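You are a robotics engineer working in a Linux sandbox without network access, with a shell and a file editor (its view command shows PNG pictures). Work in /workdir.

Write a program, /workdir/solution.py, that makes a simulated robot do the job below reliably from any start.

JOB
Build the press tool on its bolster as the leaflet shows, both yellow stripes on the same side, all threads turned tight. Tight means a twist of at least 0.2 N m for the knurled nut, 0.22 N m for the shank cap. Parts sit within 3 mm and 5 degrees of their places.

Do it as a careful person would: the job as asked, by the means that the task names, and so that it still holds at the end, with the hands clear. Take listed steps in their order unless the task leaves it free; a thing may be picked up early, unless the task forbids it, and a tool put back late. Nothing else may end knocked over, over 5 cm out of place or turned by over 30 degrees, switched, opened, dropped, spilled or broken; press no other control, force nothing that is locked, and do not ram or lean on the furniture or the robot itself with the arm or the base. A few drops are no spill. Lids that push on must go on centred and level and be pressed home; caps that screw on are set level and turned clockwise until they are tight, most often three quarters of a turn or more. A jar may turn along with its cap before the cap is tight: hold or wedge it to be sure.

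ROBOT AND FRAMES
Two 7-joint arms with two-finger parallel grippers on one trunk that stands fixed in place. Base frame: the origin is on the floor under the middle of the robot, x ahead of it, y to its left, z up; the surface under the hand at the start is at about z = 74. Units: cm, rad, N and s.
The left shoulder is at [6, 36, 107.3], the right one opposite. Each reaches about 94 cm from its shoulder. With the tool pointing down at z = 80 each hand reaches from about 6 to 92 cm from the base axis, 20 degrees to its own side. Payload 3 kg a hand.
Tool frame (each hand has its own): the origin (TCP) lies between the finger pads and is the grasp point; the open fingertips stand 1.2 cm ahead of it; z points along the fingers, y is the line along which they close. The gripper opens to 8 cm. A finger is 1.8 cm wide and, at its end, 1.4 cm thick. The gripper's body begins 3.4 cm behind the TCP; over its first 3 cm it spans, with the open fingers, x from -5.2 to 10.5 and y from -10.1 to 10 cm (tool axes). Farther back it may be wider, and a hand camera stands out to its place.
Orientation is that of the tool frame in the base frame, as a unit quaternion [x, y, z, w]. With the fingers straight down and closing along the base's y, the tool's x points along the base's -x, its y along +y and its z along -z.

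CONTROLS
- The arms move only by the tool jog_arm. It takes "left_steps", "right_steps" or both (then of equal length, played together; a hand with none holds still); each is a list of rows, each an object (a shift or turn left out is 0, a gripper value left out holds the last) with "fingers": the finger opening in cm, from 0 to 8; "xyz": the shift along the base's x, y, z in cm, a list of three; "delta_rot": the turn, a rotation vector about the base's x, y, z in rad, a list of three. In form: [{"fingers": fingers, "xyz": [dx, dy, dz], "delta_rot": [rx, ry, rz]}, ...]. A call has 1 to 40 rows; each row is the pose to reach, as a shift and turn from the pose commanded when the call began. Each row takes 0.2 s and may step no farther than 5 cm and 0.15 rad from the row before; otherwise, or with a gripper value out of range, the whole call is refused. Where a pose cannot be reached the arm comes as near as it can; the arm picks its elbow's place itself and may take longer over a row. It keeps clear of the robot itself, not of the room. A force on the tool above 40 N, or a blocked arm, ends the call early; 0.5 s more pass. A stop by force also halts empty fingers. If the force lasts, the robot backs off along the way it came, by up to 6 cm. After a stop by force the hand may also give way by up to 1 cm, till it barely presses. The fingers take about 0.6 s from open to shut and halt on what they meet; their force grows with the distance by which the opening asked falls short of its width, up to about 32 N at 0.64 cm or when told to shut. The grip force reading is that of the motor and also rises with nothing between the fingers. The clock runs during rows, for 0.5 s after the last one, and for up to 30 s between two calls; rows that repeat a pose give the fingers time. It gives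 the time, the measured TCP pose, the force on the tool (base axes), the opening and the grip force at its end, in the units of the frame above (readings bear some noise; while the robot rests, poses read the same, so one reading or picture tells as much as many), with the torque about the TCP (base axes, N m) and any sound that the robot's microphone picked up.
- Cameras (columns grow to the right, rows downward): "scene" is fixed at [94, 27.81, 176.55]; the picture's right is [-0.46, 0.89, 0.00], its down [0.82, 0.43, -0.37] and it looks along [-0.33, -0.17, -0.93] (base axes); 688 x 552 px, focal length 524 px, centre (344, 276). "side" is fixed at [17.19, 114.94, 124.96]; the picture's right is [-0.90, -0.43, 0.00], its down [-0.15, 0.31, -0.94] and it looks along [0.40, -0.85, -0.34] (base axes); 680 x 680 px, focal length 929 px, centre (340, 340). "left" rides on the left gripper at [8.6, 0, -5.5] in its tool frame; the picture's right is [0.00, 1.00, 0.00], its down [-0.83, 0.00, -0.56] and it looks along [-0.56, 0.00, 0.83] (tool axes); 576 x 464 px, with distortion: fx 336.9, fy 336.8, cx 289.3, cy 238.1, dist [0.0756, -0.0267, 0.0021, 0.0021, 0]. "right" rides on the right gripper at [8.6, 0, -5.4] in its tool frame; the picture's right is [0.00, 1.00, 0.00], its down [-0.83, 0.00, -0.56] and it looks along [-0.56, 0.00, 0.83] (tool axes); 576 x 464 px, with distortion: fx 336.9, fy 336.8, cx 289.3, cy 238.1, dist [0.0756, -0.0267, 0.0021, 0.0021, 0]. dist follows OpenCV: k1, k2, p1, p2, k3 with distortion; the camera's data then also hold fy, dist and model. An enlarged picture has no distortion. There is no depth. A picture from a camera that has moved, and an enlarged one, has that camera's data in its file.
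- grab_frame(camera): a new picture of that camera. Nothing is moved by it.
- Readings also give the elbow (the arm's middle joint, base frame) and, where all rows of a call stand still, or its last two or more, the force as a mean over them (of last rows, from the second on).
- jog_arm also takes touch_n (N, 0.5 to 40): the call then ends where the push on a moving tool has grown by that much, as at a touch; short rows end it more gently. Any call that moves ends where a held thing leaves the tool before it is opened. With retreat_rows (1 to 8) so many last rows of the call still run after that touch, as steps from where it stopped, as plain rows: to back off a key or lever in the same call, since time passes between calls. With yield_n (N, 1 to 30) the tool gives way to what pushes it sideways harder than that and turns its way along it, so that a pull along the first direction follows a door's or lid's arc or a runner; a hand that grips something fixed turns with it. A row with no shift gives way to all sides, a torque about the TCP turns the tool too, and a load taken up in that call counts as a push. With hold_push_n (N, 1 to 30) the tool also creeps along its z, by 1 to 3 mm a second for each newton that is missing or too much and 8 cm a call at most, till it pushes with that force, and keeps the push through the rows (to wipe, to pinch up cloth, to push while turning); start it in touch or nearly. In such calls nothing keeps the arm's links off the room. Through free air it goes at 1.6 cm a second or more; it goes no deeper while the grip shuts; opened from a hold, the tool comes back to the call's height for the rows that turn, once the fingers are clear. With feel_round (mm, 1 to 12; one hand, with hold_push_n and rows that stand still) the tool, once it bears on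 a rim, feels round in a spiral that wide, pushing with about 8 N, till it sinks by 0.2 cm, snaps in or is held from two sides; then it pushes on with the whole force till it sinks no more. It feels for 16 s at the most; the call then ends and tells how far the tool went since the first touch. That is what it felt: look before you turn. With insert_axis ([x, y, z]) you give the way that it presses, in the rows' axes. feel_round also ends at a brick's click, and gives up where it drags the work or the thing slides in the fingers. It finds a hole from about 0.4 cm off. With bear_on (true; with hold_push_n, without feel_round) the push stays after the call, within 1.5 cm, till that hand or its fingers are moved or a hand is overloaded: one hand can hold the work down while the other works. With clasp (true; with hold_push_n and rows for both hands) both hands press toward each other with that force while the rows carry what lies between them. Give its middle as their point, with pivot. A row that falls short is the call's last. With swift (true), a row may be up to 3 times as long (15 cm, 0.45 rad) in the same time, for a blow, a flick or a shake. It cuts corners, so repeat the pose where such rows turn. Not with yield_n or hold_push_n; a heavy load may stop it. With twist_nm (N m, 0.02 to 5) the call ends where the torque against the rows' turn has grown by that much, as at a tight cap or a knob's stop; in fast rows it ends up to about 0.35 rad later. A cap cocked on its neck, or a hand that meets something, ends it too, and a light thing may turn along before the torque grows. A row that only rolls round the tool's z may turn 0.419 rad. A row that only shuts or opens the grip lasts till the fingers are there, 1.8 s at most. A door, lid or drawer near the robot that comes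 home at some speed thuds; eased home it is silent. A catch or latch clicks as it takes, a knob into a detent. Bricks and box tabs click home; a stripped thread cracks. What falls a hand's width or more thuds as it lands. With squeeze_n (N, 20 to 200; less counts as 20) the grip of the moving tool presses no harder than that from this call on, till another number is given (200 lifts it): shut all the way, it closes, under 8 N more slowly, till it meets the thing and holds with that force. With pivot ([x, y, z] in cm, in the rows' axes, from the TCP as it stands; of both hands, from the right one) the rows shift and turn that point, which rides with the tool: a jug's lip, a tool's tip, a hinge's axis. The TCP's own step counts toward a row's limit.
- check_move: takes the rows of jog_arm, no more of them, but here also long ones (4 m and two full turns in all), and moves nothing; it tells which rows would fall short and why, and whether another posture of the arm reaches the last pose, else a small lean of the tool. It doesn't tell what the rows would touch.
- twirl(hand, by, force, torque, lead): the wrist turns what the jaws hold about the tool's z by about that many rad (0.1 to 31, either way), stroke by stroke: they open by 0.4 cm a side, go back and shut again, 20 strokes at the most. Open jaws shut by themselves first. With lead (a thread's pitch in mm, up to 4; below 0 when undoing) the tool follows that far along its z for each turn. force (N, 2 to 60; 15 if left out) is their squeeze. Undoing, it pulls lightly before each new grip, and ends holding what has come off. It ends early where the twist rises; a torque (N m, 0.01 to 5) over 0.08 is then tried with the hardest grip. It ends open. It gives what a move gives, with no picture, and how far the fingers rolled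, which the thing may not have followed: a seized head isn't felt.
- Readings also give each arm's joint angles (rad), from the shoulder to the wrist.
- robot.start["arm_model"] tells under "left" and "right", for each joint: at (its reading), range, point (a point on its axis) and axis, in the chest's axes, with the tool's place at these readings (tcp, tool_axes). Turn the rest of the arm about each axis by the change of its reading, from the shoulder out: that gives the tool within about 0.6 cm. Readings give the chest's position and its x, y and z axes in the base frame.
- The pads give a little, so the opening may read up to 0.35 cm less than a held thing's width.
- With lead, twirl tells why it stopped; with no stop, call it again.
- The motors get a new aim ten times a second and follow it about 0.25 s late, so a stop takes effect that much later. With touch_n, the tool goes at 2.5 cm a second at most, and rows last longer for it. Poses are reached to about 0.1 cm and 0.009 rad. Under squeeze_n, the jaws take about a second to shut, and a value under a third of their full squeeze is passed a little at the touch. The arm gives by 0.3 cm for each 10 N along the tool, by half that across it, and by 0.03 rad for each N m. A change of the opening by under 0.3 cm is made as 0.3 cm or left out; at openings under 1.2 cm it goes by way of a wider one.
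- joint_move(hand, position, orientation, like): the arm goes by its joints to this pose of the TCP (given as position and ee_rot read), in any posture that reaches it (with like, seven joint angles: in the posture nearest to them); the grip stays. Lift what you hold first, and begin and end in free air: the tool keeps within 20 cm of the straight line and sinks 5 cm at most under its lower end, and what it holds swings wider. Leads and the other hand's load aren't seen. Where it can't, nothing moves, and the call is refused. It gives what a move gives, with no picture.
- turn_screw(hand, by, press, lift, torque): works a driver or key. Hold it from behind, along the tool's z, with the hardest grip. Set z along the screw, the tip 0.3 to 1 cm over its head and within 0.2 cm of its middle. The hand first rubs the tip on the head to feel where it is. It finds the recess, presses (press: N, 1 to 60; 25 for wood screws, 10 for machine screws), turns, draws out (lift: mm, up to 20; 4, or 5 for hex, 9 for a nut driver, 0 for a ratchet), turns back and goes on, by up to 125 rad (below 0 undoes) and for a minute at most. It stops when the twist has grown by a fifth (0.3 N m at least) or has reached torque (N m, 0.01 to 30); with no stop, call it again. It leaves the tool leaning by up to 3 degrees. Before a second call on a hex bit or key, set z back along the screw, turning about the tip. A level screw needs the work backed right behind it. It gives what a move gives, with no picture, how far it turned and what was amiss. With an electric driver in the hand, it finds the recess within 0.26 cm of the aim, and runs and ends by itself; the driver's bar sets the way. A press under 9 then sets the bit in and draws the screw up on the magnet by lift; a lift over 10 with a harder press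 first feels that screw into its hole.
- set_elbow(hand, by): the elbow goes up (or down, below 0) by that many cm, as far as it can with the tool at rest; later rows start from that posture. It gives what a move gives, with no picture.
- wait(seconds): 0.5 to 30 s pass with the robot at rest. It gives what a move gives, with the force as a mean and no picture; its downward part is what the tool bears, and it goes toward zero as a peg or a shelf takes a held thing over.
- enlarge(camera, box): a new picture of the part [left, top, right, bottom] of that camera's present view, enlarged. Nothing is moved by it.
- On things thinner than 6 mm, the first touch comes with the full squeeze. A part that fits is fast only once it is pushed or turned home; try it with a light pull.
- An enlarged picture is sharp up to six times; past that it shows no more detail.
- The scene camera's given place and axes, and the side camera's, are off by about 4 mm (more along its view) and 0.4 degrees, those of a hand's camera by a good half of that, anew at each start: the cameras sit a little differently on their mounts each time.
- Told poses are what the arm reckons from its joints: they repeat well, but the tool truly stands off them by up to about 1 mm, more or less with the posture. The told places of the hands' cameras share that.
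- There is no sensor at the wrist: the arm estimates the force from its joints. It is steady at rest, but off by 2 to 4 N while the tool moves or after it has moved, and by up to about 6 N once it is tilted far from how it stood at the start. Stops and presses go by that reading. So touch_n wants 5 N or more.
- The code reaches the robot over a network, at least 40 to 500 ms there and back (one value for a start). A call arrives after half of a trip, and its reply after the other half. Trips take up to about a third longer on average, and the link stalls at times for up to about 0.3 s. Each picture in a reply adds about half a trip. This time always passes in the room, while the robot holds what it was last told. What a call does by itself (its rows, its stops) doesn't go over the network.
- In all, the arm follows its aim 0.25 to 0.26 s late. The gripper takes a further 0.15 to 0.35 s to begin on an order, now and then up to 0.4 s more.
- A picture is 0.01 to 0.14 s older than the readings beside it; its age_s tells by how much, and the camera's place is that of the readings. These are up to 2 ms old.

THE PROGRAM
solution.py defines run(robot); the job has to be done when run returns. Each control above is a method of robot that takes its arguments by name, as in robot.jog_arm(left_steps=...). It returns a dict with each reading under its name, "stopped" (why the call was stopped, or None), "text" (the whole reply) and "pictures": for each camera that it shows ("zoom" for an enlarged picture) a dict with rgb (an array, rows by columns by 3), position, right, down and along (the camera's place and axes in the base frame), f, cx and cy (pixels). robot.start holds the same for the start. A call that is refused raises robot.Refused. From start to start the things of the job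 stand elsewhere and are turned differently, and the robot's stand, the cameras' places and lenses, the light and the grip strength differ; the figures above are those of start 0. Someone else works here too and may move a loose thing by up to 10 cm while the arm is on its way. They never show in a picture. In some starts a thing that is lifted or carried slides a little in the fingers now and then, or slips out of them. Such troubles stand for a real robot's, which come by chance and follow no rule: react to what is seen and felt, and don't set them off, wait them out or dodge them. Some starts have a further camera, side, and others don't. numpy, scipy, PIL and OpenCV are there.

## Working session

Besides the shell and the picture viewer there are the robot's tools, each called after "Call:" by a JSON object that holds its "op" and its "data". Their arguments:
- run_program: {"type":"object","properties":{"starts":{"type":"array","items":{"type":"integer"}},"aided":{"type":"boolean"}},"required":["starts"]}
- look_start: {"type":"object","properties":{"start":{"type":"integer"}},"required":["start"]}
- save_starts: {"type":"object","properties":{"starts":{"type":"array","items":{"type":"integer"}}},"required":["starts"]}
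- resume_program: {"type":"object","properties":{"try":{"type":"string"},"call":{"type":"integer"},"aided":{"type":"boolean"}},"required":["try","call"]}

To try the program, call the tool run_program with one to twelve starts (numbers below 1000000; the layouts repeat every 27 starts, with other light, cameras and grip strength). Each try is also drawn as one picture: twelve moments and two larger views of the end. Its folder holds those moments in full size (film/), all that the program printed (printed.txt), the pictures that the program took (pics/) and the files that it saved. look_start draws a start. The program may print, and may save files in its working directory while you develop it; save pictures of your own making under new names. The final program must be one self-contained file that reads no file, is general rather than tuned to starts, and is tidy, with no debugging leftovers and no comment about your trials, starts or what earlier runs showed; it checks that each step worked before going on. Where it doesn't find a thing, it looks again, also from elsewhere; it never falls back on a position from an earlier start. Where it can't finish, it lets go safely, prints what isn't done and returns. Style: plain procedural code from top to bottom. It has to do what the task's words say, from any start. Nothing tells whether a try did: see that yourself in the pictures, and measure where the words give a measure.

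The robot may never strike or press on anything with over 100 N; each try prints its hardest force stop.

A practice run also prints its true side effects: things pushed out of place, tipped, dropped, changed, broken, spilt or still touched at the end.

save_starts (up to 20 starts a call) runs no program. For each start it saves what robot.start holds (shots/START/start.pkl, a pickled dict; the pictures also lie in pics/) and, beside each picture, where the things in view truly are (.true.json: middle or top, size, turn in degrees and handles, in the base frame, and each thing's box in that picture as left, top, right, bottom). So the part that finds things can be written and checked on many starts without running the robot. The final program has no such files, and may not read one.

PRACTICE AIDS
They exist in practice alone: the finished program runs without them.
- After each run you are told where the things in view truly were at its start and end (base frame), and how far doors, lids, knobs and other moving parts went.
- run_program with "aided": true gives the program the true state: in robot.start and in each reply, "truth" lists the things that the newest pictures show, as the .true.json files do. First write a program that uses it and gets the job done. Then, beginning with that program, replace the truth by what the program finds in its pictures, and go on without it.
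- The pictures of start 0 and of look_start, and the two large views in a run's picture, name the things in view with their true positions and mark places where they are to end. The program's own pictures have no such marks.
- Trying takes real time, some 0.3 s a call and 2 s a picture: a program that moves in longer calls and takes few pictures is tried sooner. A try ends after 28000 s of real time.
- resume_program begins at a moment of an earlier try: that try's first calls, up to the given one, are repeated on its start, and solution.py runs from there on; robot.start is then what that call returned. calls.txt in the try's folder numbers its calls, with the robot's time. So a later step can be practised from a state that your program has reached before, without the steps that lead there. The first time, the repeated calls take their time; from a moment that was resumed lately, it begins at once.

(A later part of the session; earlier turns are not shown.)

Call:
{"op": "run_program", "data": {"starts": [135,137,138,139,140,143,146,147,150,151,152,153]}}

```text
start 135: the program ran to its end; ended at 1346 s after 777 calls; force stops 0; side effects: none; picture: runs/046_start135/film.png
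truly, at the start (base frame, cm): die set bolster middle [70.3, 4.3, 77.5], turned -100.0 degrees; guide pillar middle [84.1, 39.9, 80.5], turned -105.0 degrees; dowel pin middle [81.8, 31.4, 77.1], turned -105.0 degrees; strip guide middle [59.2, 17.1, 74.4], turned -11.0 degrees; urethane spring middle [65.8, -33.4, 76.5], turned -115.0 degrees; guide pillar middle [82.9, 35.5, 80.5], turned -105.0 degrees; dowel pin middle [80.9, 27.9, 77.1], turned -105.0 degrees; strip guide middle [92.1, 34.3, 74.4], turned 4.0 degrees; urethane spring middle [65.3, -25.6, 76.5], turned -47.0 degrees; die plate middle [65.8, 29.1, 74.7], turned 111.0 degrees; stripper plate middle [63.8, -13.6, 74.5], turned 100.0 degrees; punch plate middle [80.2, -15.3, 75.4], turned 32.0 degrees; small die button middle [69.5, 42.0, 74.7], turned -115.0 degrees; thin punch middle [80.0, 24.4, 78.7], turned -105.0 degrees; large die button middle [56.1, 9.2, 74.7], turned -163.0 degrees; thick punch middle [79.0, 20.6, 78.7], turned -105.0 degrees
truly, at the end (base frame, cm): die set bolster middle [70.3, 4.2, 77.5], turned -101.0 degrees; guide pillar middle [69.1, -2.5, 80.5], turned -137.0 degrees; dowel pin middle [68.2, 1.9, 77.1], turned 10.0 degrees; strip guide middle [70.7, 6.8, 78.2], turned -100.0 degrees; urethane spring middle [71.5, 11.0, 80.3], turned -126.0 degrees; guide pillar middle [71.5, 10.9, 80.5], turned -119.0 degrees; dowel pin middle [69.2, 7.2, 77.1], turned -150.0 degrees; strip guide middle [69.8, 1.5, 78.2], turned -101.0 degrees; urethane spring middle [69.0, -2.4, 80.3], turned -28.0 degrees; die plate middle [70.2, 4.2, 77.1], turned -100.0 degrees; stripper plate middle [70.3, 4.2, 79.1], turned -100.0 degrees; punch plate middle [70.3, 4.2, 84.2], turned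 -99.0 degrees; small die button middle [69.0, 4.4, 77.1], turned -175.0 degrees; thin punch middle [69.1, 4.4, 82.7], turned -62.0 degrees; large die button middle [71.1, 4.1, 77.1], turned -154.0 degrees; thick punch middle [71.2, 4.1, 82.7], turned -109.0 degrees
The press tool is built.

start 137: the program ran to its end; ended at 356 s after 368 calls; force stops 0; side effects: none; picture: runs/046_start137/film.png
truly, at the start (base frame, cm): die set bolster middle [54.3, 0.5, 77.5], turned 122.0 degrees; guide pillar middle [81.6, 32.4, 80.5], turned -88.0 degrees; dowel pin middle [81.9, 23.6, 77.1], turned -88.0 degrees; strip guide middle [67.2, 7.4, 74.4], turned 26.0 degrees; urethane spring middle [80.4, 0.7, 76.5], turned 62.0 degrees; guide pillar middle [81.8, 27.9, 80.5], turned -88.0 degrees; dowel pin middle [82.1, 20.0, 77.1], turned -88.0 degrees; strip guide middle [72.7, 37.7, 74.4], turned 33.0 degrees; urethane spring middle [50.2, -24.7, 76.5], turned -44.0 degrees; die plate middle [69.1, 16.7, 74.7], turned 109.0 degrees; stripper plate middle [59.1, -21.6, 74.5], turned 65.0 degrees; punch plate middle [78.1, -13.2, 75.4], turned -57.0 degrees; small die button middle [64.3, 38.6, 74.7], turned -28.0 degrees; thin punch middle [82.2, 16.5, 78.7], turned -88.0 degrees; large die button middle [81.7, 39.3, 74.7], turned -155.0 degrees; thick punch middle [82.4, 12.5, 78.7], turned -88.0 degrees
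truly, at the end (base frame, cm): die set bolster middle [54.3, 0.5, 77.5], turned 122.0 degrees; guide pillar middle [81.6, 32.4, 80.5], turned -88.0 degrees; dowel pin middle [69.9, 15.0, 77.7], turned -133.0 degrees; strip guide middle [67.2, 7.4, 74.4], turned 26.0 degrees; urethane spring middle [80.4, 0.7, 76.5], turned 62.0 degrees; guide pillar middle [81.8, 27.9, 80.5], turned -88.0 degrees; dowel pin middle [57.0, -1.0, 77.1], turned -109.0 degrees; strip guide middle [72.7, 37.7, 74.4], turned 33.0 degrees; urethane spring middle [50.2, -24.7, 76.5], turned -44.0 degrees; die plate middle [69.1, 16.7, 74.7], turned 109.0 degrees; stripper plate middle [59.1, -21.6, 74.5], turned 65.0 degrees; punch plate middle [78.1, -13.2, 75.4], turned -57.0 degrees; small die button middle [64.3, 38.6, 74.7], turned -28.0 degrees; thin punch middle [82.2, 16.4, 78.7], turned -88.0 degrees; large die button middle [81.7, 39.3, 74.7], turned -155.0 degrees; thick punch middle [82.4, 12.5, 78.7], turned -88.0 degrees
Trouble at the dowel: stopped in row 9 (left hand): the held thing left the tool; the commanded pose is now the measured one
Trouble at the dowel: no dowel is to be seen
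Trouble at the dowel: the dowel is not where it was
Trouble at the dowel: no dowel is to be seen
Trouble at the dowel: no dowel is to be seen
Not built in: dowel, die plate, large button, small button, guide, guide, stripper, nut, nut, pillar, pillar, spring, spring, punch plate, thick punch, thin punch, cap

start 138: the program ran to its end; ended at 1396 s after 820 calls; force stops 0; side effects: none; picture: runs/046_start138/film.png
truly, at the start (base frame, cm): die set bolster middle [77.5, -4.9, 77.5], turned 3.0 degrees; guide pillar middle [83.5, 24.0, 80.5], turned -94.0 degrees; dowel pin middle [82.9, 15.2, 77.1], turned -94.0 degrees; strip guide middle [71.9, 5.7, 74.4], turned 69.0 degrees; urethane spring middle [63.2, -27.1, 76.5], turned 61.0 degrees; guide pillar middle [83.2, 19.5, 80.5], turned -94.0 degrees; dowel pin middle [82.6, 11.6, 77.1], turned -94.0 degrees; strip guide middle [63.2, -1.6, 74.4], turned -134.0 degrees; urethane spring middle [56.2, -36.4, 76.5], turned 17.0 degrees; die plate middle [58.2, 27.5, 74.7], turned 157.0 degrees; stripper plate middle [72.2, -16.4, 74.5], turned 173.0 degrees; punch plate middle [88.0, -40.9, 75.4], turned 29.0 degrees; small die button middle [63.1, 12.0, 74.7], turned 112.0 degrees; thin punch middle [82.3, 8.0, 78.7], turned -94.0 degrees; large die button middle [83.4, 40.0, 74.7], turned 29.0 degrees; thick punch middle [82.1, 4.0, 78.7], turned -94.0 degrees
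truly, at the end (base frame, cm): die set bolster middle [77.4, -4.9, 77.5], turned 3.0 degrees; guide pillar middle [70.6, -5.4, 80.5], turned -117.0 degrees; dowel pin middle [80.2, -6.3, 77.1], turned 162.0 degrees; strip guide middle [80.1, -4.8, 78.2], turned 3.0 degrees; urethane spring middle [70.6, -5.4, 80.3], turned 85.0 degrees; guide pillar middle [84.2, -4.4, 80.5], turned -174.0 degrees; dowel pin middle [74.8, -6.6, 77.1], turned -97.0 degrees; strip guide middle [74.7, -5.0, 78.2], turned 4.0 degrees; urethane spring middle [84.3, -4.4, 80.3], turned 1.0 degrees; die plate middle [77.4, -4.9, 77.1], turned 4.0 degrees; stripper plate middle [77.4, -4.9, 79.1], turned 3.0 degrees; punch plate middle [77.4, -4.9, 84.2], turned 5.0 degrees; small die button middle [77.5, -6.1, 77.1], turned 25.0 degrees; thin punch middle [77.5, -6.0, 82.7], turned -96.0 degrees; large die button middle [77.3, -4.0, 77.1], turned 62.0 degrees; thick punch middle [77.3, -4.0, 82.7], turned -76.0 degrees
The press tool is built.

start 139: the program ran to its end; ended at 1283 s after 844 calls; force stops 0; side effects: none; picture: runs/046_start139/film.png
truly, at the start (base frame, cm): die set bolster middle [69.7, -3.6, 77.5], turned 166.0 degrees; guide pillar middle [78.6, 26.7, 80.5], turned -95.0 degrees; dowel pin middle [77.8, 18.0, 77.1], turned -95.0 degrees; strip guide middle [81.8, 43.6, 74.4], turned 166.0 degrees; urethane spring middle [77.4, -23.6, 76.5], turned 124.0 degrees; guide pillar middle [78.2, 22.2, 80.5], turned -95.0 degrees; dowel pin middle [77.5, 14.4, 77.1], turned -95.0 degrees; strip guide middle [53.5, 27.0, 74.4], turned 118.0 degrees; urethane spring middle [50.7, -6.1, 76.5], turned 160.0 degrees; die plate middle [59.2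, 17.5, 74.7], turned 54.0 degrees; stripper plate middle [69.9, -16.2, 74.5], turned -167.0 degrees; punch plate middle [56.0, -29.7, 75.4], turned 31.0 degrees; small die button middle [54.9, 7.7, 74.7], turned 71.0 degrees; thin punch middle [77.2, 10.8, 78.7], turned -95.0 degrees; large die button middle [50.7, 13.4, 74.7], turned -89.0 degrees; thick punch middle [76.8, 6.8, 78.7], turned -95.0 degrees
truly, at the end (base frame, cm): die set bolster middle [69.6, -3.7, 77.5], turned 166.0 degrees; guide pillar middle [63.0, -2.1, 80.5], turned -120.0 degrees; dowel pin middle [67.4, -1.5, 77.1], turned -83.0 degrees; strip guide middle [72.3, -4.3, 78.2], turned 166.0 degrees; urethane spring middle [63.0, -2.1, 80.3], turned 152.0 degrees; guide pillar middle [76.3, -5.2, 80.5], turned -73.0 degrees; dowel pin middle [72.6, -2.8, 77.1], turned -124.0 degrees; strip guide middle [67.0, -3.1, 78.2], turned 166.0 degrees; urethane spring middle [76.3, -5.2, 80.3], turned 146.0 degrees; die plate middle [69.6, -3.7, 77.1], turned 166.0 degrees; stripper plate middle [69.6, -3.7, 79.1], turned 166.0 degrees; punch plate middle [69.6, -3.7, 84.2], turned 167.0 degrees; small die button middle [69.9, -2.5, 77.1], turned 137.0 degrees; thin punch middle [69.9, -2.5, 82.7], turned -136.0 degrees; large die button middle [69.4, -4.5, 77.1], turned -33.0 degrees; thick punch middle [69.4, -4.6, 82.7], turned -102.0 degrees
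Trouble at the die plate: stopped in row 5 (left hand): the held thing left the tool; the commanded pose is now the measured one
Trouble at the nut: stopped in row 6 (right hand): the held thing left the tool; the commanded pose is now the measured one
Trouble at the spring: stopped in row 6 (right hand): the held thing left the tool; the commanded pose is now the measured one
The press tool is built.

start 140: the program ran to its end; ended at 1151 s after 734 calls; force stops 0; side effects: none; picture: runs/046_start140/film.png
truly, at the start (base frame, cm): die set bolster middle [68.8, 6.5, 77.5], turned -89.0 degrees; guide pillar middle [79.1, 38.8, 80.5], turned -88.0 degrees; dowel pin middle [79.5, 30.0, 77.1], turned -88.0 degrees; strip guide middle [58.3, 20.9, 74.4], turned 89.0 degrees; urethane spring middle [57.2, -29.8, 76.5], turned 68.0 degrees; guide pillar middle [79.3, 34.3, 80.5], turned -88.0 degrees; dowel pin middle [79.6, 26.4, 77.1], turned -88.0 degrees; strip guide middle [67.1, 50.6, 74.4], turned 121.0 degrees; urethane spring middle [70.6, -8.2, 76.5], turned -172.0 degrees; die plate middle [54.0, 34.1, 74.7], turned 107.0 degrees; stripper plate middle [52.6, -9.2, 74.5], turned -141.0 degrees; punch plate middle [80.0, -15.0, 75.4], turned -85.0 degrees; small die button middle [72.0, 35.7, 74.7], turned -137.0 degrees; thin punch middle [79.8, 22.8, 78.7], turned -88.0 degrees; large die button middle [72.1, 43.5, 74.7], turned 94.0 degrees; thick punch middle [79.9, 18.8, 78.7], turned -88.0 degrees
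truly, at the end (base frame, cm): die set bolster middle [68.8, 6.5, 77.5], turned -89.0 degrees; guide pillar middle [69.0, -0.3, 80.5], turned -118.0 degrees; dowel pin middle [67.1, 9.2, 77.1], turned -27.0 degrees; strip guide middle [68.8, 9.3, 78.2], turned -88.0 degrees; urethane spring middle [69.1, -0.3, 80.3], turned 89.0 degrees; guide pillar middle [68.5, 13.3, 80.5], turned -106.0 degrees; dowel pin middle [67.3, 3.8, 77.1], turned 21.0 degrees; strip guide middle [68.8, 3.8, 78.2], turned -88.0 degrees; urethane spring middle [68.5, 13.3, 80.3], turned 170.0 degrees; die plate middle [68.8, 6.5, 77.1], turned -89.0 degrees; stripper plate middle [68.8, 6.5, 79.1], turned -89.0 degrees; punch plate middle [68.8, 6.5, 84.2], turned -87.0 degrees; small die button middle [67.6, 6.4, 77.1], turned 153.0 degrees; thin punch middle [67.6, 6.5, 82.7], turned -31.0 degrees; large die button middle [69.8, 6.5, 77.1], turned 44.0 degrees; thick punch middle [69.7, 6.6, 82.7], turned -100.0 degrees
The press tool is built.

start 143: the program ran to its end; ended at 1370 s after 825 calls; force stops 0; side effects: none; picture: runs/046_start143/film.png
truly, at the start (base frame, cm): die set bolster middle [71.2, -3.3, 77.5], turned -60.0 degrees; guide pillar middle [79.8, 32.7, 80.5], turned -97.0 degrees; dowel pin middle [78.8, 23.9, 77.1], turned -97.0 degrees; strip guide middle [91.8, 25.6, 74.4], turned 133.0 degrees; urethane spring middle [48.7, -15.7, 76.5], turned 75.0 degrees; guide pillar middle [79.3, 28.2, 80.5], turned -97.0 degrees; dowel pin middle [78.3, 20.4, 77.1], turned -97.0 degrees; strip guide middle [57.6, 22.2, 74.4], turned -50.0 degrees; urethane spring middle [63.3, -18.6, 76.5], turned -165.0 degrees; die plate middle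 [67.4, 15.9, 74.7], turned -82.0 degrees; stripper plate middle [68.2, -49.3, 74.5], turned 171.0 degrees; punch plate middle [78.7, -35.8, 75.4], turned -91.0 degrees; small die button middle [84.0, 2.5, 74.7], turned 85.0 degrees; thin punch middle [77.9, 16.8, 78.7], turned -97.0 degrees; large die button middle [52.9, 27.6, 74.7], turned -90.0 degrees; thick punch middle [77.4, 12.8, 78.7], turned -97.0 degrees
truly, at the end (base frame, cm): die set bolster middle [71.2, -3.4, 77.5], turned -59.0 degrees; guide pillar middle [67.7, 2.4, 80.5], turned -120.0 degrees; dowel pin middle [68.5, -1.9, 77.1], turned -101.0 degrees; strip guide middle [72.7, -5.7, 78.2], turned -59.0 degrees; urethane spring middle [67.7, 2.4, 80.3], turned 85.0 degrees; guide pillar middle [74.8, -9.2, 80.5], turned -119.0 degrees; dowel pin middle [71.2, -6.5, 77.1], turned 163.0 degrees; strip guide middle [69.8, -1.0, 78.2], turned -59.0 degrees; urethane spring middle [74.8, -9.2, 80.3], turned -154.0 degrees; die plate middle [71.3, -3.4, 77.1], turned -59.0 degrees; stripper plate middle [71.2, -3.4, 79.1], turned -59.0 degrees; punch plate middle [71.2, -3.4, 84.2], turned -58.0 degrees; small die button middle [70.2, -4.0, 77.1], turned 55.0 degrees; thin punch middle [70.2, -4.0, 82.7], turned 177.0 degrees; large die button middle [72.0, -2.9, 77.1], turned -88.0 degrees; thick punch middle [72.0, -2.9, 82.7], turned -109.0 degrees
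Trouble at the guide: the guide is not where it was
The press tool is built.

start 146: the program ran to its end; ended at 1424 s after 866 calls; force stops 0; side effects: none; picture: runs/046_start146/film.png
truly, at the start (base frame, cm): die set bolster middle [74.6, -9.7, 77.5], turned -117.0 degrees; guide pillar middle [80.0, 25.8, 80.5], turned -86.0 degrees; dowel pin middle [80.6, 17.0, 77.1], turned -86.0 degrees; strip guide middle [76.3, 32.6, 74.4], turned -27.0 degrees; urethane spring middle [56.4, -5.9, 76.5], turned -63.0 degrees; guide pillar middle [80.3, 21.3, 80.5], turned -86.0 degrees; dowel pin middle [80.9, 13.4, 77.1], turned -86.0 degrees; strip guide middle [57.6, 8.8, 74.4], turned 64.0 degrees; urethane spring middle [60.3, -19.2, 76.5], turned -121.0 degrees; die plate middle [65.4, 26.4, 74.7], turned -142.0 degrees; stripper plate middle [87.6, -6.8, 74.5], turned -83.0 degrees; punch plate middle [88.8, -30.1, 75.4], turned 1.0 degrees; small die button middle [65.1, 15.8, 74.7], turned 160.0 degrees; thin punch middle [81.1, 9.8, 78.7], turned -86.0 degrees; large die button middle [64.1, 43.0, 74.7], turned 15.0 degrees; thick punch middle [81.4, 5.8, 78.7], turned -86.0 degrees
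truly, at the end (base frame, cm): die set bolster middle [74.5, -9.7, 77.5], turned -118.0 degrees; guide pillar middle [71.4, -15.8, 80.5], turned -67.0 degrees; dowel pin middle [71.8, -11.3, 77.1], turned -159.0 degrees; strip guide middle [73.3, -12.0, 78.2], turned -117.0 degrees; urethane spring middle [71.5, -15.8, 80.3], turned -82.0 degrees; guide pillar middle [77.6, -3.6, 80.5], turned -64.0 degrees; dowel pin middle [74.3, -6.6, 77.1], turned -59.0 degrees; strip guide middle [75.7, -7.3, 78.2], turned -118.0 degrees; urethane spring middle [77.6, -3.6, 80.3], turned -108.0 degrees; die plate middle [74.5, -9.7, 77.1], turned -118.0 degrees; stripper plate middle [74.5, -9.7, 79.1], turned -117.0 degrees; punch plate middle [74.5, -9.7, 84.2], turned -116.0 degrees; small die button middle [73.5, -9.1, 77.1], turned 133.0 degrees; thin punch middle [73.5, -9.1, 82.7], turned -73.0 degrees; large die button middle [75.3, -10.1, 77.1], turned -33.0 degrees; thick punch middle [75.3, -10.1, 82.7], turned -65.0 degrees
The press tool is built.

start 147: the program ran to its end; ended at 1431 s after 780 calls; force stops 0; side effects: none; picture: runs/046_start147/film.png
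truly, at the start (base frame, cm): die set bolster middle [62.3, 0.2, 77.5], turned -137.0 degrees; guide pillar middle [68.9, 32.6, 80.5], turned -56.0 degrees; dowel pin middle [73.9, 25.4, 77.1], turned -56.0 degrees; strip guide middle [76.7, 0.9, 74.4], turned -119.0 degrees; urethane spring middle [87.7, -31.2, 76.5], turned 67.0 degrees; guide pillar middle [71.4, 28.9, 80.5], turned -56.0 degrees; dowel pin middle [75.9, 22.4, 77.1], turned -56.0 degrees; strip guide middle [72.4, 46.5, 74.4], turned -5.0 degrees; urethane spring middle [68.5, -31.5, 76.5], turned 115.0 degrees; die plate middle [57.0, 28.7, 74.7], turned -55.0 degrees; stripper plate middle [54.6, -24.3, 74.5], turned -164.0 degrees; punch plate middle [78.5, -21.0, 75.4], turned 88.0 degrees; small die button middle [62.1, 19.4, 74.7], turned 66.0 degrees; thin punch middle [77.9, 19.4, 78.7], turned -56.0 degrees; large die button middle [61.2, -12.1, 74.7], turned 179.0 degrees; thick punch middle [80.2, 16.1, 78.7], turned -56.0 degrees
truly, at the end (base frame, cm): die set bolster middle [62.3, 0.1, 77.5], turned -138.0 degrees; guide pillar middle [67.3, 4.7, 80.5], turned -77.0 degrees; dowel pin middle [63.2, 3.1, 77.1], turned -7.0 degrees; strip guide middle [60.2, -1.7, 78.2], turned -139.0 degrees; urethane spring middle [57.3, -4.5, 80.3], turned 130.0 degrees; guide pillar middle [57.3, -4.5, 80.5], turned -78.0 degrees; dowel pin middle [59.2, -0.5, 77.1], turned -27.0 degrees; strip guide middle [64.3, 1.9, 78.2], turned -137.0 degrees; urethane spring middle [67.3, 4.8, 80.3], turned 147.0 degrees; die plate middle [62.3, 0.1, 77.1], turned -137.0 degrees; stripper plate middle [62.3, 0.1, 79.1], turned -138.0 degrees; punch plate middle [62.3, 0.1, 84.2], turned -136.0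 degrees; small die button middle [61.5, 1.0, 77.1], turned -11.0 degrees; thin punch middle [61.4, 1.0, 82.7], turned -45.0 degrees; large die button middle [62.9, -0.5, 77.1], turned 152.0 degrees; thick punch middle [62.9, -0.6, 82.7], turned -76.0 degrees
Trouble at the pillar: stopped in row 6 (left hand): the held thing left the tool; the commanded pose is now the measured one
Trouble at the pillar: stopped in row 3 (left hand): the held thing left the tool; the commanded pose is now the measured one
The press tool is built.

start 150: the program ran to its end; ended at 1215 s after 815 calls; force stops 0; side effects: none; picture: runs/046_start150/film.png
truly, at the start (base frame, cm): die set bolster middle [72.0, 18.5, 77.5], turned 0.0 degrees; guide pillar middle [79.0, 47.3, 80.5], turned -99.0 degrees; dowel pin middle [77.6, 38.6, 77.1], turned -99.0 degrees; strip guide middle [86.1, 50.5, 74.4], turned 9.0 degrees; urethane spring middle [68.1, 6.0, 76.5], turned -13.0 degrees; guide pillar middle [78.3, 42.8, 80.5], turned -99.0 degrees; dowel pin middle [77.0, 35.0, 77.1], turned -99.0 degrees; strip guide middle [62.6, 31.4, 74.4], turned -114.0 degrees; urethane spring middle [79.6, 6.7, 76.5], turned -76.0 degrees; die plate middle [64.1, 60.8, 74.7], turned -37.0 degrees; stripper plate middle [67.7, -0.8, 74.5], turned 2.0 degrees; punch plate middle [79.1, -10.5, 75.4], turned -90.0 degrees; small die button middle [53.2, 49.3, 74.7], turned -17.0 degrees; thin punch middle [76.5, 31.5, 78.7], turned -99.0 degrees; large die button middle [54.9, 43.4, 74.7], turned 123.0 degrees; thick punch middle [75.8, 27.5, 78.7], turned -99.0 degrees
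truly, at the end (base frame, cm): die set bolster middle [72.0, 18.5, 77.5], turned 0.0 degrees; guide pillar middle [78.8, 18.6, 80.5], turned -121.0 degrees; dowel pin middle [69.3, 16.9, 77.1], turned -118.0 degrees; strip guide middle [74.7, 18.5, 78.2], turned 0.0 degrees; urethane spring middle [65.2, 18.4, 80.3], turned -2.0 degrees; guide pillar middle [65.2, 18.4, 80.5], turned -107.0 degrees; dowel pin middle [74.7, 16.9, 77.1], turned 141.0 degrees; strip guide middle [69.3, 18.4, 78.2], turned 1.0 degrees; urethane spring middle [78.8, 18.6, 80.3], turned -76.0 degrees; die plate middle [72.0, 18.5, 77.1], turned 0.0 degrees; stripper plate middle [72.0, 18.5, 79.1], turned 1.0 degrees; punch plate middle [72.0, 18.5, 84.2], turned 2.0 degrees; small die button middle [72.0, 17.3, 77.1], turned 13.0 degrees; thin punch middle [72.0, 17.3, 82.7], turned -140.0 degrees; large die button middle [72.0, 19.4, 77.1], turned 162.0 degrees; thick punch middle [72.0, 19.4, 82.7], turned -100.0 degrees
Trouble at the die plate: the die plate is not where it was
The press tool is built.

start 151: the program ran to its end; ended at 1527 s after 811 calls; force stops 0; side effects: none; picture: runs/046_start151/film.png
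truly, at the start (base frame, cm): die set bolster middle [76.1, 0.4, 77.5], turned -173.0 degrees; guide pillar middle [77.2, 39.8, 80.5], turned -95.0 degrees; dowel pin middle [76.4, 31.0, 77.1], turned -95.0 degrees; strip guide middle [87.1, 36.6, 74.4], turned 108.0 degrees; urethane spring middle [58.0, -4.2, 76.5], turned 70.0 degrees; guide pillar middle [76.8, 35.3, 80.5], turned -95.0 degrees; dowel pin middle [76.1, 27.4, 77.1], turned -95.0 degrees; strip guide middle [63.7, 25.8, 74.4], turned -169.0 degrees; urethane spring middle [50.5, -1.1, 76.5], turned -33.0 degrees; die plate middle [51.0, 17.5, 74.7], turned -73.0 degrees; stripper plate middle [59.7, 3.8, 74.5], turned -37.0 degrees; punch plate middle [73.0, -17.8, 75.4], turned 50.0 degrees; small die button middle [60.0, 20.2, 74.7], turned 73.0 degrees; thin punch middle [75.8, 23.8, 78.7], turned -95.0 degrees; large die button middle [51.0, 5.3, 74.7], turned 115.0 degrees; thick punch middle [75.5, 19.9, 78.7], turned -95.0 degrees
truly, at the end (base frame, cm): die set bolster middle [76.0, 0.4, 77.5], turned -172.0 degrees; guide pillar middle [69.3, -0.6, 80.5], turned -120.0 degrees; dowel pin middle [73.1, 1.6, 77.1], turned -130.0 degrees; strip guide middle [73.4, 0.0, 78.2], turned -172.0 degrees; urethane spring middle [69.3, -0.5, 80.3], turned 68.0 degrees; guide pillar middle [82.8, 1.4, 80.5], turned -64.0 degrees; dowel pin middle [78.5, 2.3, 77.1], turned -104.0 degrees; strip guide middle [78.7, 0.8, 78.2], turned -172.0 degrees; urethane spring middle [82.8, 1.4, 80.3], turned 25.0 degrees; die plate middle [76.1, 0.4, 77.1], turned -172.0 degrees; stripper plate middle [76.0, 0.4, 79.1], turned -172.0 degrees; punch plate middle [76.0, 0.4, 84.2], turned -171.0 degrees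; small die button middle [75.9, 1.6, 77.1], turned 140.0 degrees; thin punch middle [75.9, 1.6, 82.7], turned -118.0 degrees; large die button middle [76.2, -0.5, 77.1], turned 33.0 degrees; thick punch middle [76.2, -0.5, 82.7], turned -80.0 degrees
The press tool is built.

start 152: the program ran to its end; ended at 1257 s after 817 calls; force stops 0; side effects: none; picture: runs/046_start152/film.png
truly, at the start (base frame, cm): die set bolster middle [68.9, 4.8, 77.5], turned 127.0 degrees; guide pillar middle [81.3, 41.1, 80.5], turned -86.0 degrees; dowel pin middle [81.9, 32.3, 77.1], turned -86.0 degrees; strip guide middle [51.0, 18.9, 74.4], turned 43.0 degrees; urethane spring middle [76.5, -35.4, 76.5], turned 147.0 degrees; guide pillar middle [81.6, 36.6, 80.5], turned -86.0 degrees; dowel pin middle [82.1, 28.7, 77.1], turned -86.0 degrees; strip guide middle [70.4, 32.0, 74.4], turned 162.0 degrees; urethane spring middle [69.8, -38.3, 76.5], turned -77.0 degrees; die plate middle [69.3, 41.4, 74.7], turned 86.0 degrees; stripper plate middle [48.4, -5.5, 74.5], turned -80.0 degrees; punch plate middle [51.9, -26.3, 75.4], turned 103.0 degrees; small die button middle [57.1, -0.5, 74.7], turned -56.0 degrees; thin punch middle [82.3, 25.1, 78.7], turned -86.0 degrees; large die button middle [51.6, 29.7, 74.7], turned -158.0 degrees; thick punch middle [82.6, 21.2, 78.7], turned -86.0 degrees
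truly, at the end (base frame, cm): die set bolster middle [68.8, 4.7, 77.5], turned 127.0 degrees; guide pillar middle [64.7, 10.1, 80.5], turned -125.0 degrees; dowel pin middle [71.7, 3.5, 77.1], turned -171.0 degrees; strip guide middle [67.2, 6.9, 78.2], turned 126.0 degrees; urethane spring middle [73.0, -0.7, 80.3], turned 175.0 degrees; guide pillar middle [73.0, -0.7, 80.5], turned -110.0 degrees; dowel pin middle [68.5, 7.8, 77.1], turned 177.0 degrees; strip guide middle [70.4, 2.6, 78.2], turned 127.0 degrees; urethane spring middle [64.7, 10.1, 80.3], turned 39.0 degrees; die plate middle [68.8, 4.7, 77.1], turned 127.0 degrees; stripper plate middle [68.9, 4.7, 79.1], turned 127.0 degrees; punch plate middle [68.8, 4.7, 84.2], turned 128.0 degrees; small die button middle [69.7, 5.5, 77.1], turned -29.0 degrees; thin punch middle [69.8, 5.4, 82.7], turned -167.0 degrees; large die button middle [68.1, 4.2, 77.1], turned -161.0 degrees; thick punch middle [68.1, 4.2, 82.7], turned -102.0 degrees
Trouble at the nut: stopped in row 5 (right hand): the held thing left the tool; the commanded pose is now the measured one
Trouble at the spring: stopped in row 6 (right hand): the held thing left the tool; the commanded pose is now the measured one
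The press tool is built.

start 153: the program ran to its end; ended at 1295 s after 822 calls; force stops 1, the hardest at 40 N; side effects: none; picture: runs/046_start153/film.png
truly, at the start (base frame, cm): die set bolster middle [79.7, 10.1, 77.5], turned -91.0 degrees; guide pillar middle [81.2, 44.9, 80.5], turned -108.0 degrees; dowel pin middle [78.6, 36.5, 77.1], turned -108.0 degrees; strip guide middle [67.5, 43.0, 74.4], turned -34.0 degrees; urethane spring middle [75.2, -33.0, 76.5], turned 104.0 degrees; guide pillar middle [79.9, 40.6, 80.5], turned -108.0 degrees; dowel pin middle [77.5, 33.0, 77.1], turned -108.0 degrees; strip guide middle [55.6, 19.9, 74.4], turned 29.0 degrees; urethane spring middle [74.3, -17.5, 76.5], turned -78.0 degrees; die plate middle [59.3, 31.9, 74.7], turned 131.0 degrees; stripper plate middle [72.4, -7.0, 74.5], turned 141.0 degrees; punch plate middle [83.3, -15.1, 75.4], turned -100.0 degrees; small die button middle [88.4, 22.2, 74.7], turned -29.0 degrees; thin punch middle [76.4, 29.6, 78.7], turned -108.0 degrees; large die button middle [62.3, -7.3, 74.7], turned 57.0 degrees; thick punch middle [75.2, 25.8, 78.7], turned -108.0 degrees
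truly, at the end (base frame, cm): die set bolster middle [79.7, 10.0, 77.5], turned -91.0 degrees; guide pillar middle [79.7, 3.2, 80.5], turned -88.0 degrees; dowel pin middle [78.2, 12.8, 77.1], turned 44.0 degrees; strip guide middle [79.8, 12.8, 78.2], turned -91.0 degrees; urethane spring middle [79.7, 3.2, 80.3], turned 105.0 degrees; guide pillar middle [79.8, 16.9, 80.5], turned -111.0 degrees; dowel pin middle [78.1, 7.4, 77.1], turned -41.0 degrees; strip guide middle [79.7, 7.3, 78.2], turned -91.0 degrees; urethane spring middle [79.8, 16.8, 80.3], turned 21.0 degrees; die plate middle [79.7, 10.0, 77.1], turned -91.0 degrees; stripper plate middle [79.8, 10.0, 79.1], turned -91.0 degrees; punch plate middle [79.7, 10.1, 84.2], turned -90.0 degrees; small die button middle [78.5, 10.1, 77.1], turned -130.0 degrees; thin punch middle [78.5, 10.1, 82.7], turned -56.0 degrees; large die button middle [80.6, 10.0, 77.1], turned 76.0 degrees; thick punch middle [80.6, 10.1, 82.7], turned -82.0 degrees
Trouble at the guide: stopped in row 6 (left hand): the held thing left the tool; the commanded pose is now the measured one
Trouble at the guide: the guide is not seen in the fingers
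The press tool is built.
```

```bash
cd /workdir; cat summ.py; python3 summ.py 046_start135 046_start138 046_start139 046_start140 046_start143 046_start146 046_start147 046_start150 046_start151 046_start152 046_start153 | cut -c1-260
```

```text
import sys,re
for r in sys.argv[1:]:
    out=[];cur=None
    for l in open(f'runs/{r}/log.txt').read().splitlines():
        if l.startswith('==== step'): cur=[l.split(' t ')[0][10:]+':']; out.append(cur)
        if cur is None: continue
        m=re.match(r'\[(\d+)\] (\w+) ([a-z ]+) \[.*?\] d \[(.*?)\] q (\S+)',l)
        if m:
            d=[float(x) for x in m[4].split()]; q=float(m[5]); w=m[2]
            if w=='seated':
                if q<.55 or abs(d[2])>.1: cur.append('seen[%s]%.2f/%.2f'%(m[1],d[2],q))
            elif w=='held':
                if q<.55 or max(map(abs,d[:3]))>.25 or max(map(abs,d[3:]))>2: cur.append('held[%s]%.2f(%.2f,%.2f,%.0f°)'%(m[1],q,(d[0]**2+d[1]**2)**.5,d[2],max(map(abs,d[3:]))))
            elif q<.55 or max(map(abs,d[:2]))>.5 or abs(d[2])>.12: cur.append('sight[%s]%s %.2f(%.1f,%.2f)'%(m[1],m[3][:4],q,(d[0]**2+d[1]**2)**.5,d[2]))
        m=re.match(r'== (take|tighten) (.*) (left|right) tilt (\S+)',l)
        if m and (m[4]!='0' or m[1]=='take' and (m[2] not in cur[0] or 'T' in cur)): cur.append('%s %s%s'%(m[1][:4] if m[2] in cur[0] else m[2],m[3][0],m[4]))
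        if m and m[1]=='take': cur.append('T')
        m=re.match(r'\s+over the seat (\S+)',l)
        if m and (float(m[1])>.15 or float(m[1])<-.15): cur.append('o'+m[1])
        if 'TROUBLE' in l: cur.append('!!'+l[13:70])
    print('#',r,' | '.join(' '.join(x for x in c if x!='T') for c in out if len([x for x in c if x!='T'])>1))
# 046_start135 3 large button: o0.89 | 4 small button: o0.70 | 6 guide: pillar l0 pillar l0 take l27 | 8 nut: o0.74 | 9 nut: o0.82 | 12 spring: take r6 | 15 thick punch: o0.23 | 16 thin punch: o0.19 | 17 cap: o0.57
# 046_start138 0 dowel: take l12 | 1 dowel: take l23 | 2 die plate: take r0 | 3 large button: take l12 o0.83 | 4 small button: o0.85 | 6 guide: take l23 | 7 stripper: take r0 | 8 nut: o0.72 | 9 nut: take r6 o0.73 tigh r12 | 11 pillar: take l31 | 13 spring: tak
# 046_start139 1 dowel: o0.29 seen[15]0.11/0.72 | 2 die plate: !!die plate stopped in row 5 (left hand): the held thing le | 3 large button: o0.91 | 4 small button: o0.87 | 8 nut: !!nut stopped in row 6 (right hand): the held thing left th | 8 nut: o0.77 | 9 n
# 046_start140 3 large button: o0.92 | 4 small button: o0.85 | 8 nut: o0.71 | 9 nut: take l18 o0.77 | 15 thick punch: o0.32 | 16 thin punch: o0.39 | 17 cap: o0.68
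# 046_start143 0 dowel: sight[1]dowe 0.67(0.7,0.01) | 1 dowel: sight[8]dowe 0.73(0.7,0.02) | 2 die plate: sight[15]die  0.85(0.8,0.07) take l0 | 3 large button: sight[24]larg 0.68(1.1,0.05) o0.87 | 4 small button: sight[31]smal 0.63(0.6,0.06) take l23 o0.91 | 
# 046_start146 0 dowel: take l6 | 1 dowel: take l6 sight[11]bols 0.83(0.2,0.14) sight[13]bols 0.84(0.2,-0.13) | 2 die plate: take r27 take r0 | 3 large button: take r0 o0.88 | 4 small button: o0.85 | 6 guide: take r0 | 7 stripper: take r27 take r0 | 8 nut: o0.
# 046_start147 2 die plate: held[19]0.80(0.00,-0.42,0°) | 3 large button: o0.94 | 4 small button: o0.90 | 6 guide: take l6 | 7 stripper: o0.37 | 8 nut: o0.79 | 9 nut: o0.73 | 11 pillar: !!pillar stopped in row 6 (left hand): the held thing left  | 11 pillar: !
# 046_start150 2 die plate: sight[17]die  0.11(0.1,0.00) !!die plate the die plate is not where it was t 199.5 call  | 3 large button: o0.80 | 4 small button: o0.81 | 6 guide: take l6 take l0 | 7 stripper: take l0 | 8 nut: o0.74 | 9 nut: o0.67 | 14 punch plate
# 046_start151 0 dowel: take l6 | 3 large button: sight[24]bols 0.80(0.2,-0.13) o0.80 | 4 small button: o0.93 | 5 guide: take l6 | 6 guide: take l12 | 7 stripper: take l6 take l0 | 8 nut: take l6 o0.74 tigh l12 | 9 nut: o0.66 | 10 pillar: take l18 | 12 spring:
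# 046_start152 3 large button: o0.86 | 4 small button: o0.71 | 8 nut: !!nut stopped in row 5 (right hand): the held thing left th | 8 nut: o0.76 | 9 nut: o0.71 | 12 spring: !!spring stopped in row 6 (right hand): the held thing left sight[85]spri 0.84(1.1,1.40
# 046_start153 2 die plate: held[19]0.76(0.03,-0.70,1°) | 3 large button: o0.82 | 4 small button: take l18 o0.67 | 5 guide: !!guide stopped in row 6 (left hand): the held thing left t | 5 guide: held[42]0.20(0.16,-0.04,7°) !!guide the guide is not seen in the 
```

View /workdir/runs/046_start137/film.png

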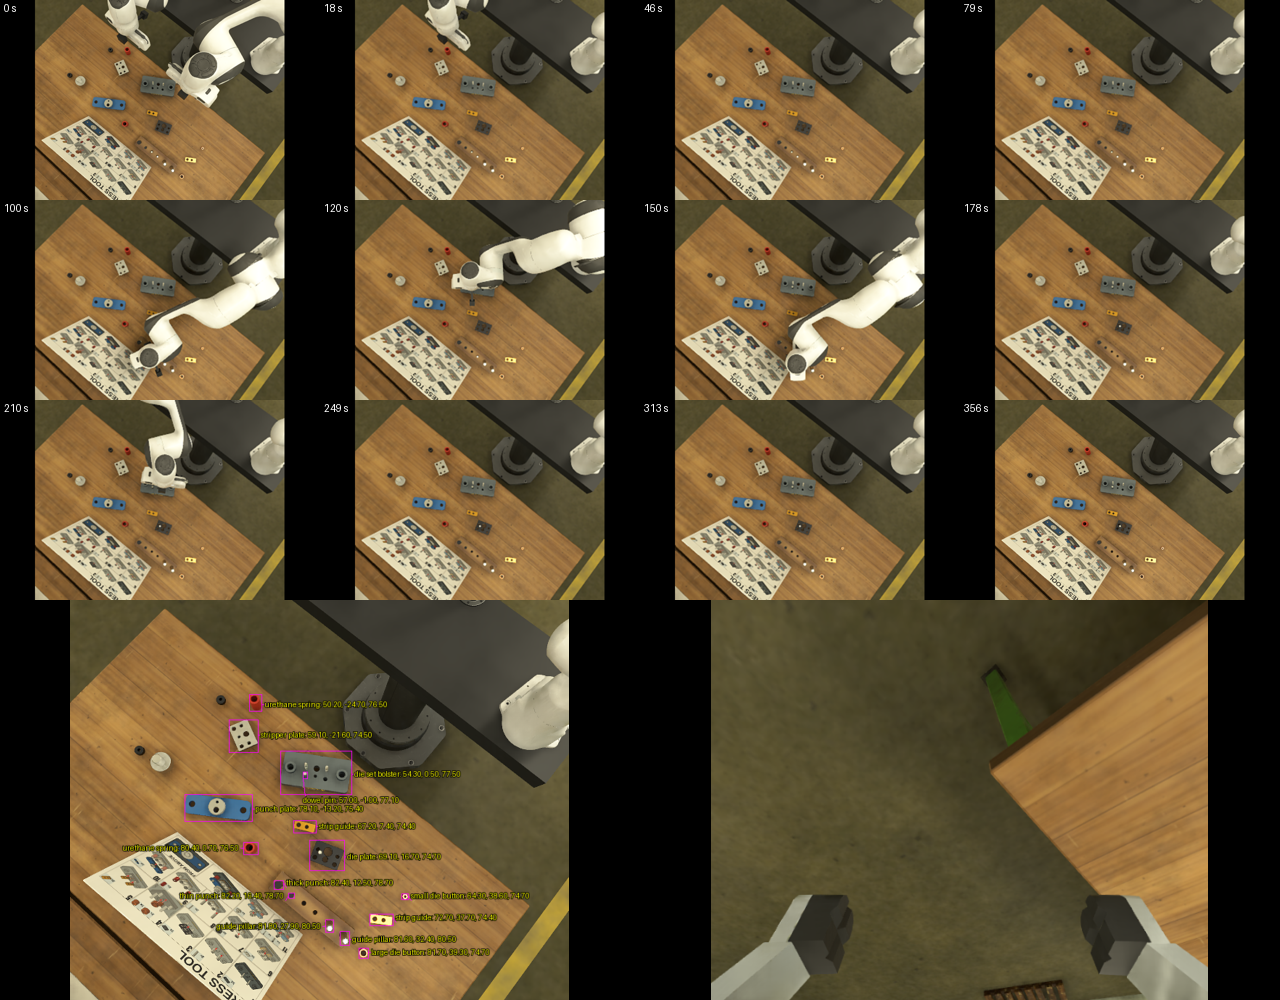

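```bash
cd /workdir; sed -n '/step 1 dowel/,$p' runs/046_start137/log.txt | grep -v "confirm [^d]" | cut -c1-200 | head -60; grep -n "left the tool" runs/046_start137/calls.txt | head; python3 summ.py 046_start138 046_start139 046_start143 046_start146 046_start147 046_start150 046_start151 046_start152 046_start153 | sed 's/| [0-9]* [a-z ]*: o[0-9.]* //g' | sed 's/: the held thing l[a-z ]*//g'
```

```text
==== step 1 dowel t 137.2 call 101
[9] sight dowel [ 81.91  23.67  74.8  -87.61] d [ 0.15 -0.09  0.01  0.    0.    0.  ] q 0.79 rt 444
== take dowel left tilt 0 cost 0.5 
[10] sight dowel [ 81.9   23.66  74.82 -87.61] d [-0.   -0.01  0.02  0.    0.   -0.  ] q 0.68 rt 448
gripped dowel 0.05 l t 151.6 p [81.87, 23.63, 78.85] F [0.8, -1.0, -1.1] Tz -0.1 w 0.91 36.1 | 
!!!! TROUBLE dowel stopped in row 9 (left hand): the held thing left the tool; the commanded pose is now the measured one t 157.5 call 112
   leaflet [96.879  3.985 86.901] 0.76
   confirm die plate [69.  16.8]  ['0.87', '0.38']
   confirm dowel [81.8 23.5]  ['0.66']
   confirm dowel [81.9 19.9]  ['0.66']
   confirm dowel [81.8 23.5]  ['0.64']
   confirm dowel [81.9 19.9]  ['0.64']
   confirm dowel [ 49.5 -30.2]  ['0.18']
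   confirm dowel [ 47.4 -60.5]  ['0.20']
[11] fallen dowel [45.74 26.22 74.49 90.29] d [ -0.96  -2.38   0.5  -69.49  69.15  69.49] q 0.32 rt 502
[12] fallen dowel [ 51.89 -76.62  74.49 -18.  ] d [ -4.11  -1.22   0.5   14.13  89.19 -14.13] q 0.00 rt 504
[13] fallen dowel [54.86 72.66 74.49 89.89] d [  1.46  -3.24   0.5  -69.2   69.33  69.2 ] q 0.08 rt 505
   confirm dowel [45.7 26.2] fallen ['0.31']
   confirm dowel [54.9 72.7] fallen ['0.06']
[14] sight bolster [ 54.3    0.45  73.97 121.62] d [-0.   -0.03 -0.04  0.    0.   -0.29] q 0.78 rt 511
   confirm dowel [81.8 23.5]  ['0.16']
   confirm dowel [81.9 19.9]  ['0.13']
   confirm dowel [81.8 23.5]  ['0.17']
   confirm dowel [81.9 19.9]  ['0.12']
   confirm dowel [77.6  6.2]  ['0.15']
   confirm dowel [100.7  47.8]  ['0.14']
   confirm dowel [81.8 23.5]  ['0.26']
   confirm dowel [81.9 19.9]  ['0.24']
   confirm dowel [81.8 23.5]  ['0.18']
   confirm dowel [81.9 19.9]  ['0.22']
   confirm dowel [70.6 14. ]  ['0.49']
   confirm dowel [80.7 56.3]  ['0.17']
   confirm dowel [81.9 19.9]  ['0.04']
   confirm dowel [81.9 19.9]  ['0.04']
   confirm dowel [70.6 16.3]  ['0.54']
   confirm dowel [ 49.  -29.9]  ['0.06']
   confirm dowel [ 83.2 -55.1]  ['0.13']
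   confirm dowel [ 92.7 -59.5]  ['0.15']
== survey 19 things, height 73.95
==== step 1 dowel t 202.7 call 177
[15] sight bolster [ 54.3    0.5   74.   121.58] d [ 0.    0.05  0.04  0.    0.   -0.04] q 0.84 rt 547
[16] seated dowel [ 54.25   3.64  75.4  121.58] d [-0.    0.    0.6   0.01  0.01  0.  ] q 0.08 rt 548
!!!! TROUBLE dowel no dowel is to be seen t 207.7 call 181
   leaflet [96.883  3.953 86.859] 0.75
   confirm die plate [69.  16.7]  ['0.87', '0.38']
   confirm dowel [81.8 23.5]  ['0.65']
   confirm dowel [81.9 19.9]  ['0.64']
   confirm dowel [81.8 23.5]  ['0.67']
   confirm dowel [81.9 19.9]  ['0.65']
[17] sight bolster [ 54.3    0.46  73.96 121.62] d [-0.01  0.01 -0.05  0.    0.   -0.31] q 0.78 rt 592
== survey 20 things, height 73.91
==== step 1 dowel t 230.6 call 212
[18] sight dowel [ 82.56  24.59  74.71 -87.6 ] d [ 1.    1.    0.01  0.    0.   -0.  ] q 0.39 rt 597
!!!! TROUBLE dowel the dowel is not where it was t 235.7 call 214
   leaflet [96.87   3.96  86.815] 0.75
   confirm die plate [69.  16.7]  ['0.87', '0.38']
   confirm dowel [81.8 23.5]  ['0.64']
   confirm dowel [81.9 19.9]  ['0.64']
   confirm dowel [81.6 23.6]  ['0.66']
   confirm dowel [81.8 23.5]  ['0.66']
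# 046_start138 0 dowel: take l12 | 1 dowel: take l23 | 2 die plate: take r0 | 3 large button: take l12 o0.83 | 6 guide: take l23 | 7 stripper: take r0 | 9 nut: take r6 o0.73 tigh r12 | 11 pillar: take l31 | 13 spring: take r18 | 14 punch plate: take r12 | 15 thick punch: take l12 o0.32 | 16 thin punch: take l18 o0.57 | 17 cap: o0.60
# 046_start139 1 dowel: o0.29 seen[15]0.11/0.72 | 2 die plate: !!die plate stopped in row 5 (left hand)| 8 nut: !!nut stopped in row 6 (right hand)| 10 pillar: take l6 | 12 spring: !!spring stopped in row 6 (right hand)| 17 cap: o0.67
# 046_start143 0 dowel: sight[1]dowe 0.67(0.7,0.01) | 1 dowel: sight[8]dowe 0.73(0.7,0.02) | 2 die plate: sight[15]die  0.85(0.8,0.07) take l0 | 3 large button: sight[24]larg 0.68(1.1,0.05) o0.87 | 4 small button: sight[31]smal 0.63(0.6,0.06) take l23 o0.91 | 5 guide: sight[38]guid 0.90(1.0,0.03) | 6 guide: sight[44]pill 0.85(0.7,0.01) pillar l0 take l31 take r0 sight[51]guid 0.01(0.5,0.00) !!guide the guide is not where it was t 550.2 call 367 sight[52]bols 0.75(0.9,-0.13) | 7 stripper: sight[59]stri 0.87(0.7,0.07) | 17 cap: o0.66
# 046_start146 0 dowel: take l6 | 1 dowel: take l6 sight[11]bols 0.83(0.2,0.14) sight[13]bols 0.84(0.2,-0.13) | 2 die plate: take r27 take r0 | 3 large button: take r0 o0.88 | 6 guide: take r0 | 7 stripper: take r27 take r0 | 10 pillar: take l12 | 11 pillar: take l12 | 14 punch plate: take r12 | 15 thick punch: take l12 o0.48 | 16 thin punch: take l6 o0.41 | 17 cap: o0.56
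# 046_start147 2 die plate: held[19]0.80(0.00,-0.42,0°) | 6 guide: take l6 | 11 pillar: !!pillar stopped in row 6 (left hand)| 11 pillar: !!pillar stopped in row 3 (left hand)| 13 spring: take r12 | 17 cap: o0.64
# 046_start150 2 die plate: sight[17]die  0.11(0.1,0.00) !!die plate the die plate is not where it was t 199.5 call  | 6 guide: take l6 take l0 | 7 stripper: take l0 | 14 punch plate: take l0 | 17 cap: take l18 o0.69
# 046_start151 0 dowel: take l6 | 3 large button: sight[24]bols 0.80(0.2,-0.13) o0.80 | 5 guide: take l6 | 6 guide: take l12 | 7 stripper: take l6 take l0 | 8 nut: take l6 o0.74 tigh l12 | 10 pillar: take l18 | 12 spring: take l18 | 15 thick punch: take l6 o0.21 | 17 cap: take r6 o0.58 tigh r6
# 046_start152 3 large button: o0.86 | 8 nut: !!nut stopped in row 5 (right hand)| 12 spring: !!spring stopped in row 6 (right hand)[85]spri 0.84(1.1,1.40) sight[86]spri 0.31(5.8,1.40) sight[87]spri 0.14(5.2,1.40) | 13 spring: sight[98]spri 0.93(0.7,0.00) take l41 take r0 | 17 cap: o0.62
# 046_start153 2 die plate: held[19]0.76(0.03,-0.70,1°) | 4 small button: take l18 o0.67 | 5 guide: !!guide stopped in row 6 (left hand)| 5 guide: held[42]0.20(0.16,-0.04,7°) !!guide the guide is not seen in the fingers t 441.6 call 3 held[43]0.11(0.27,0.15,9°) | 9 nut: take l6 o0.77 | 11 pillar: take l6 | 12 spring: take l31 | 13 spring: take r18 | 14 punch plate: take r6 take l0 | 15 thick punch: take l6 o0.29 | 17 cap: sight[122]cap 0.87(0.2,-0.13) o0.66
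```

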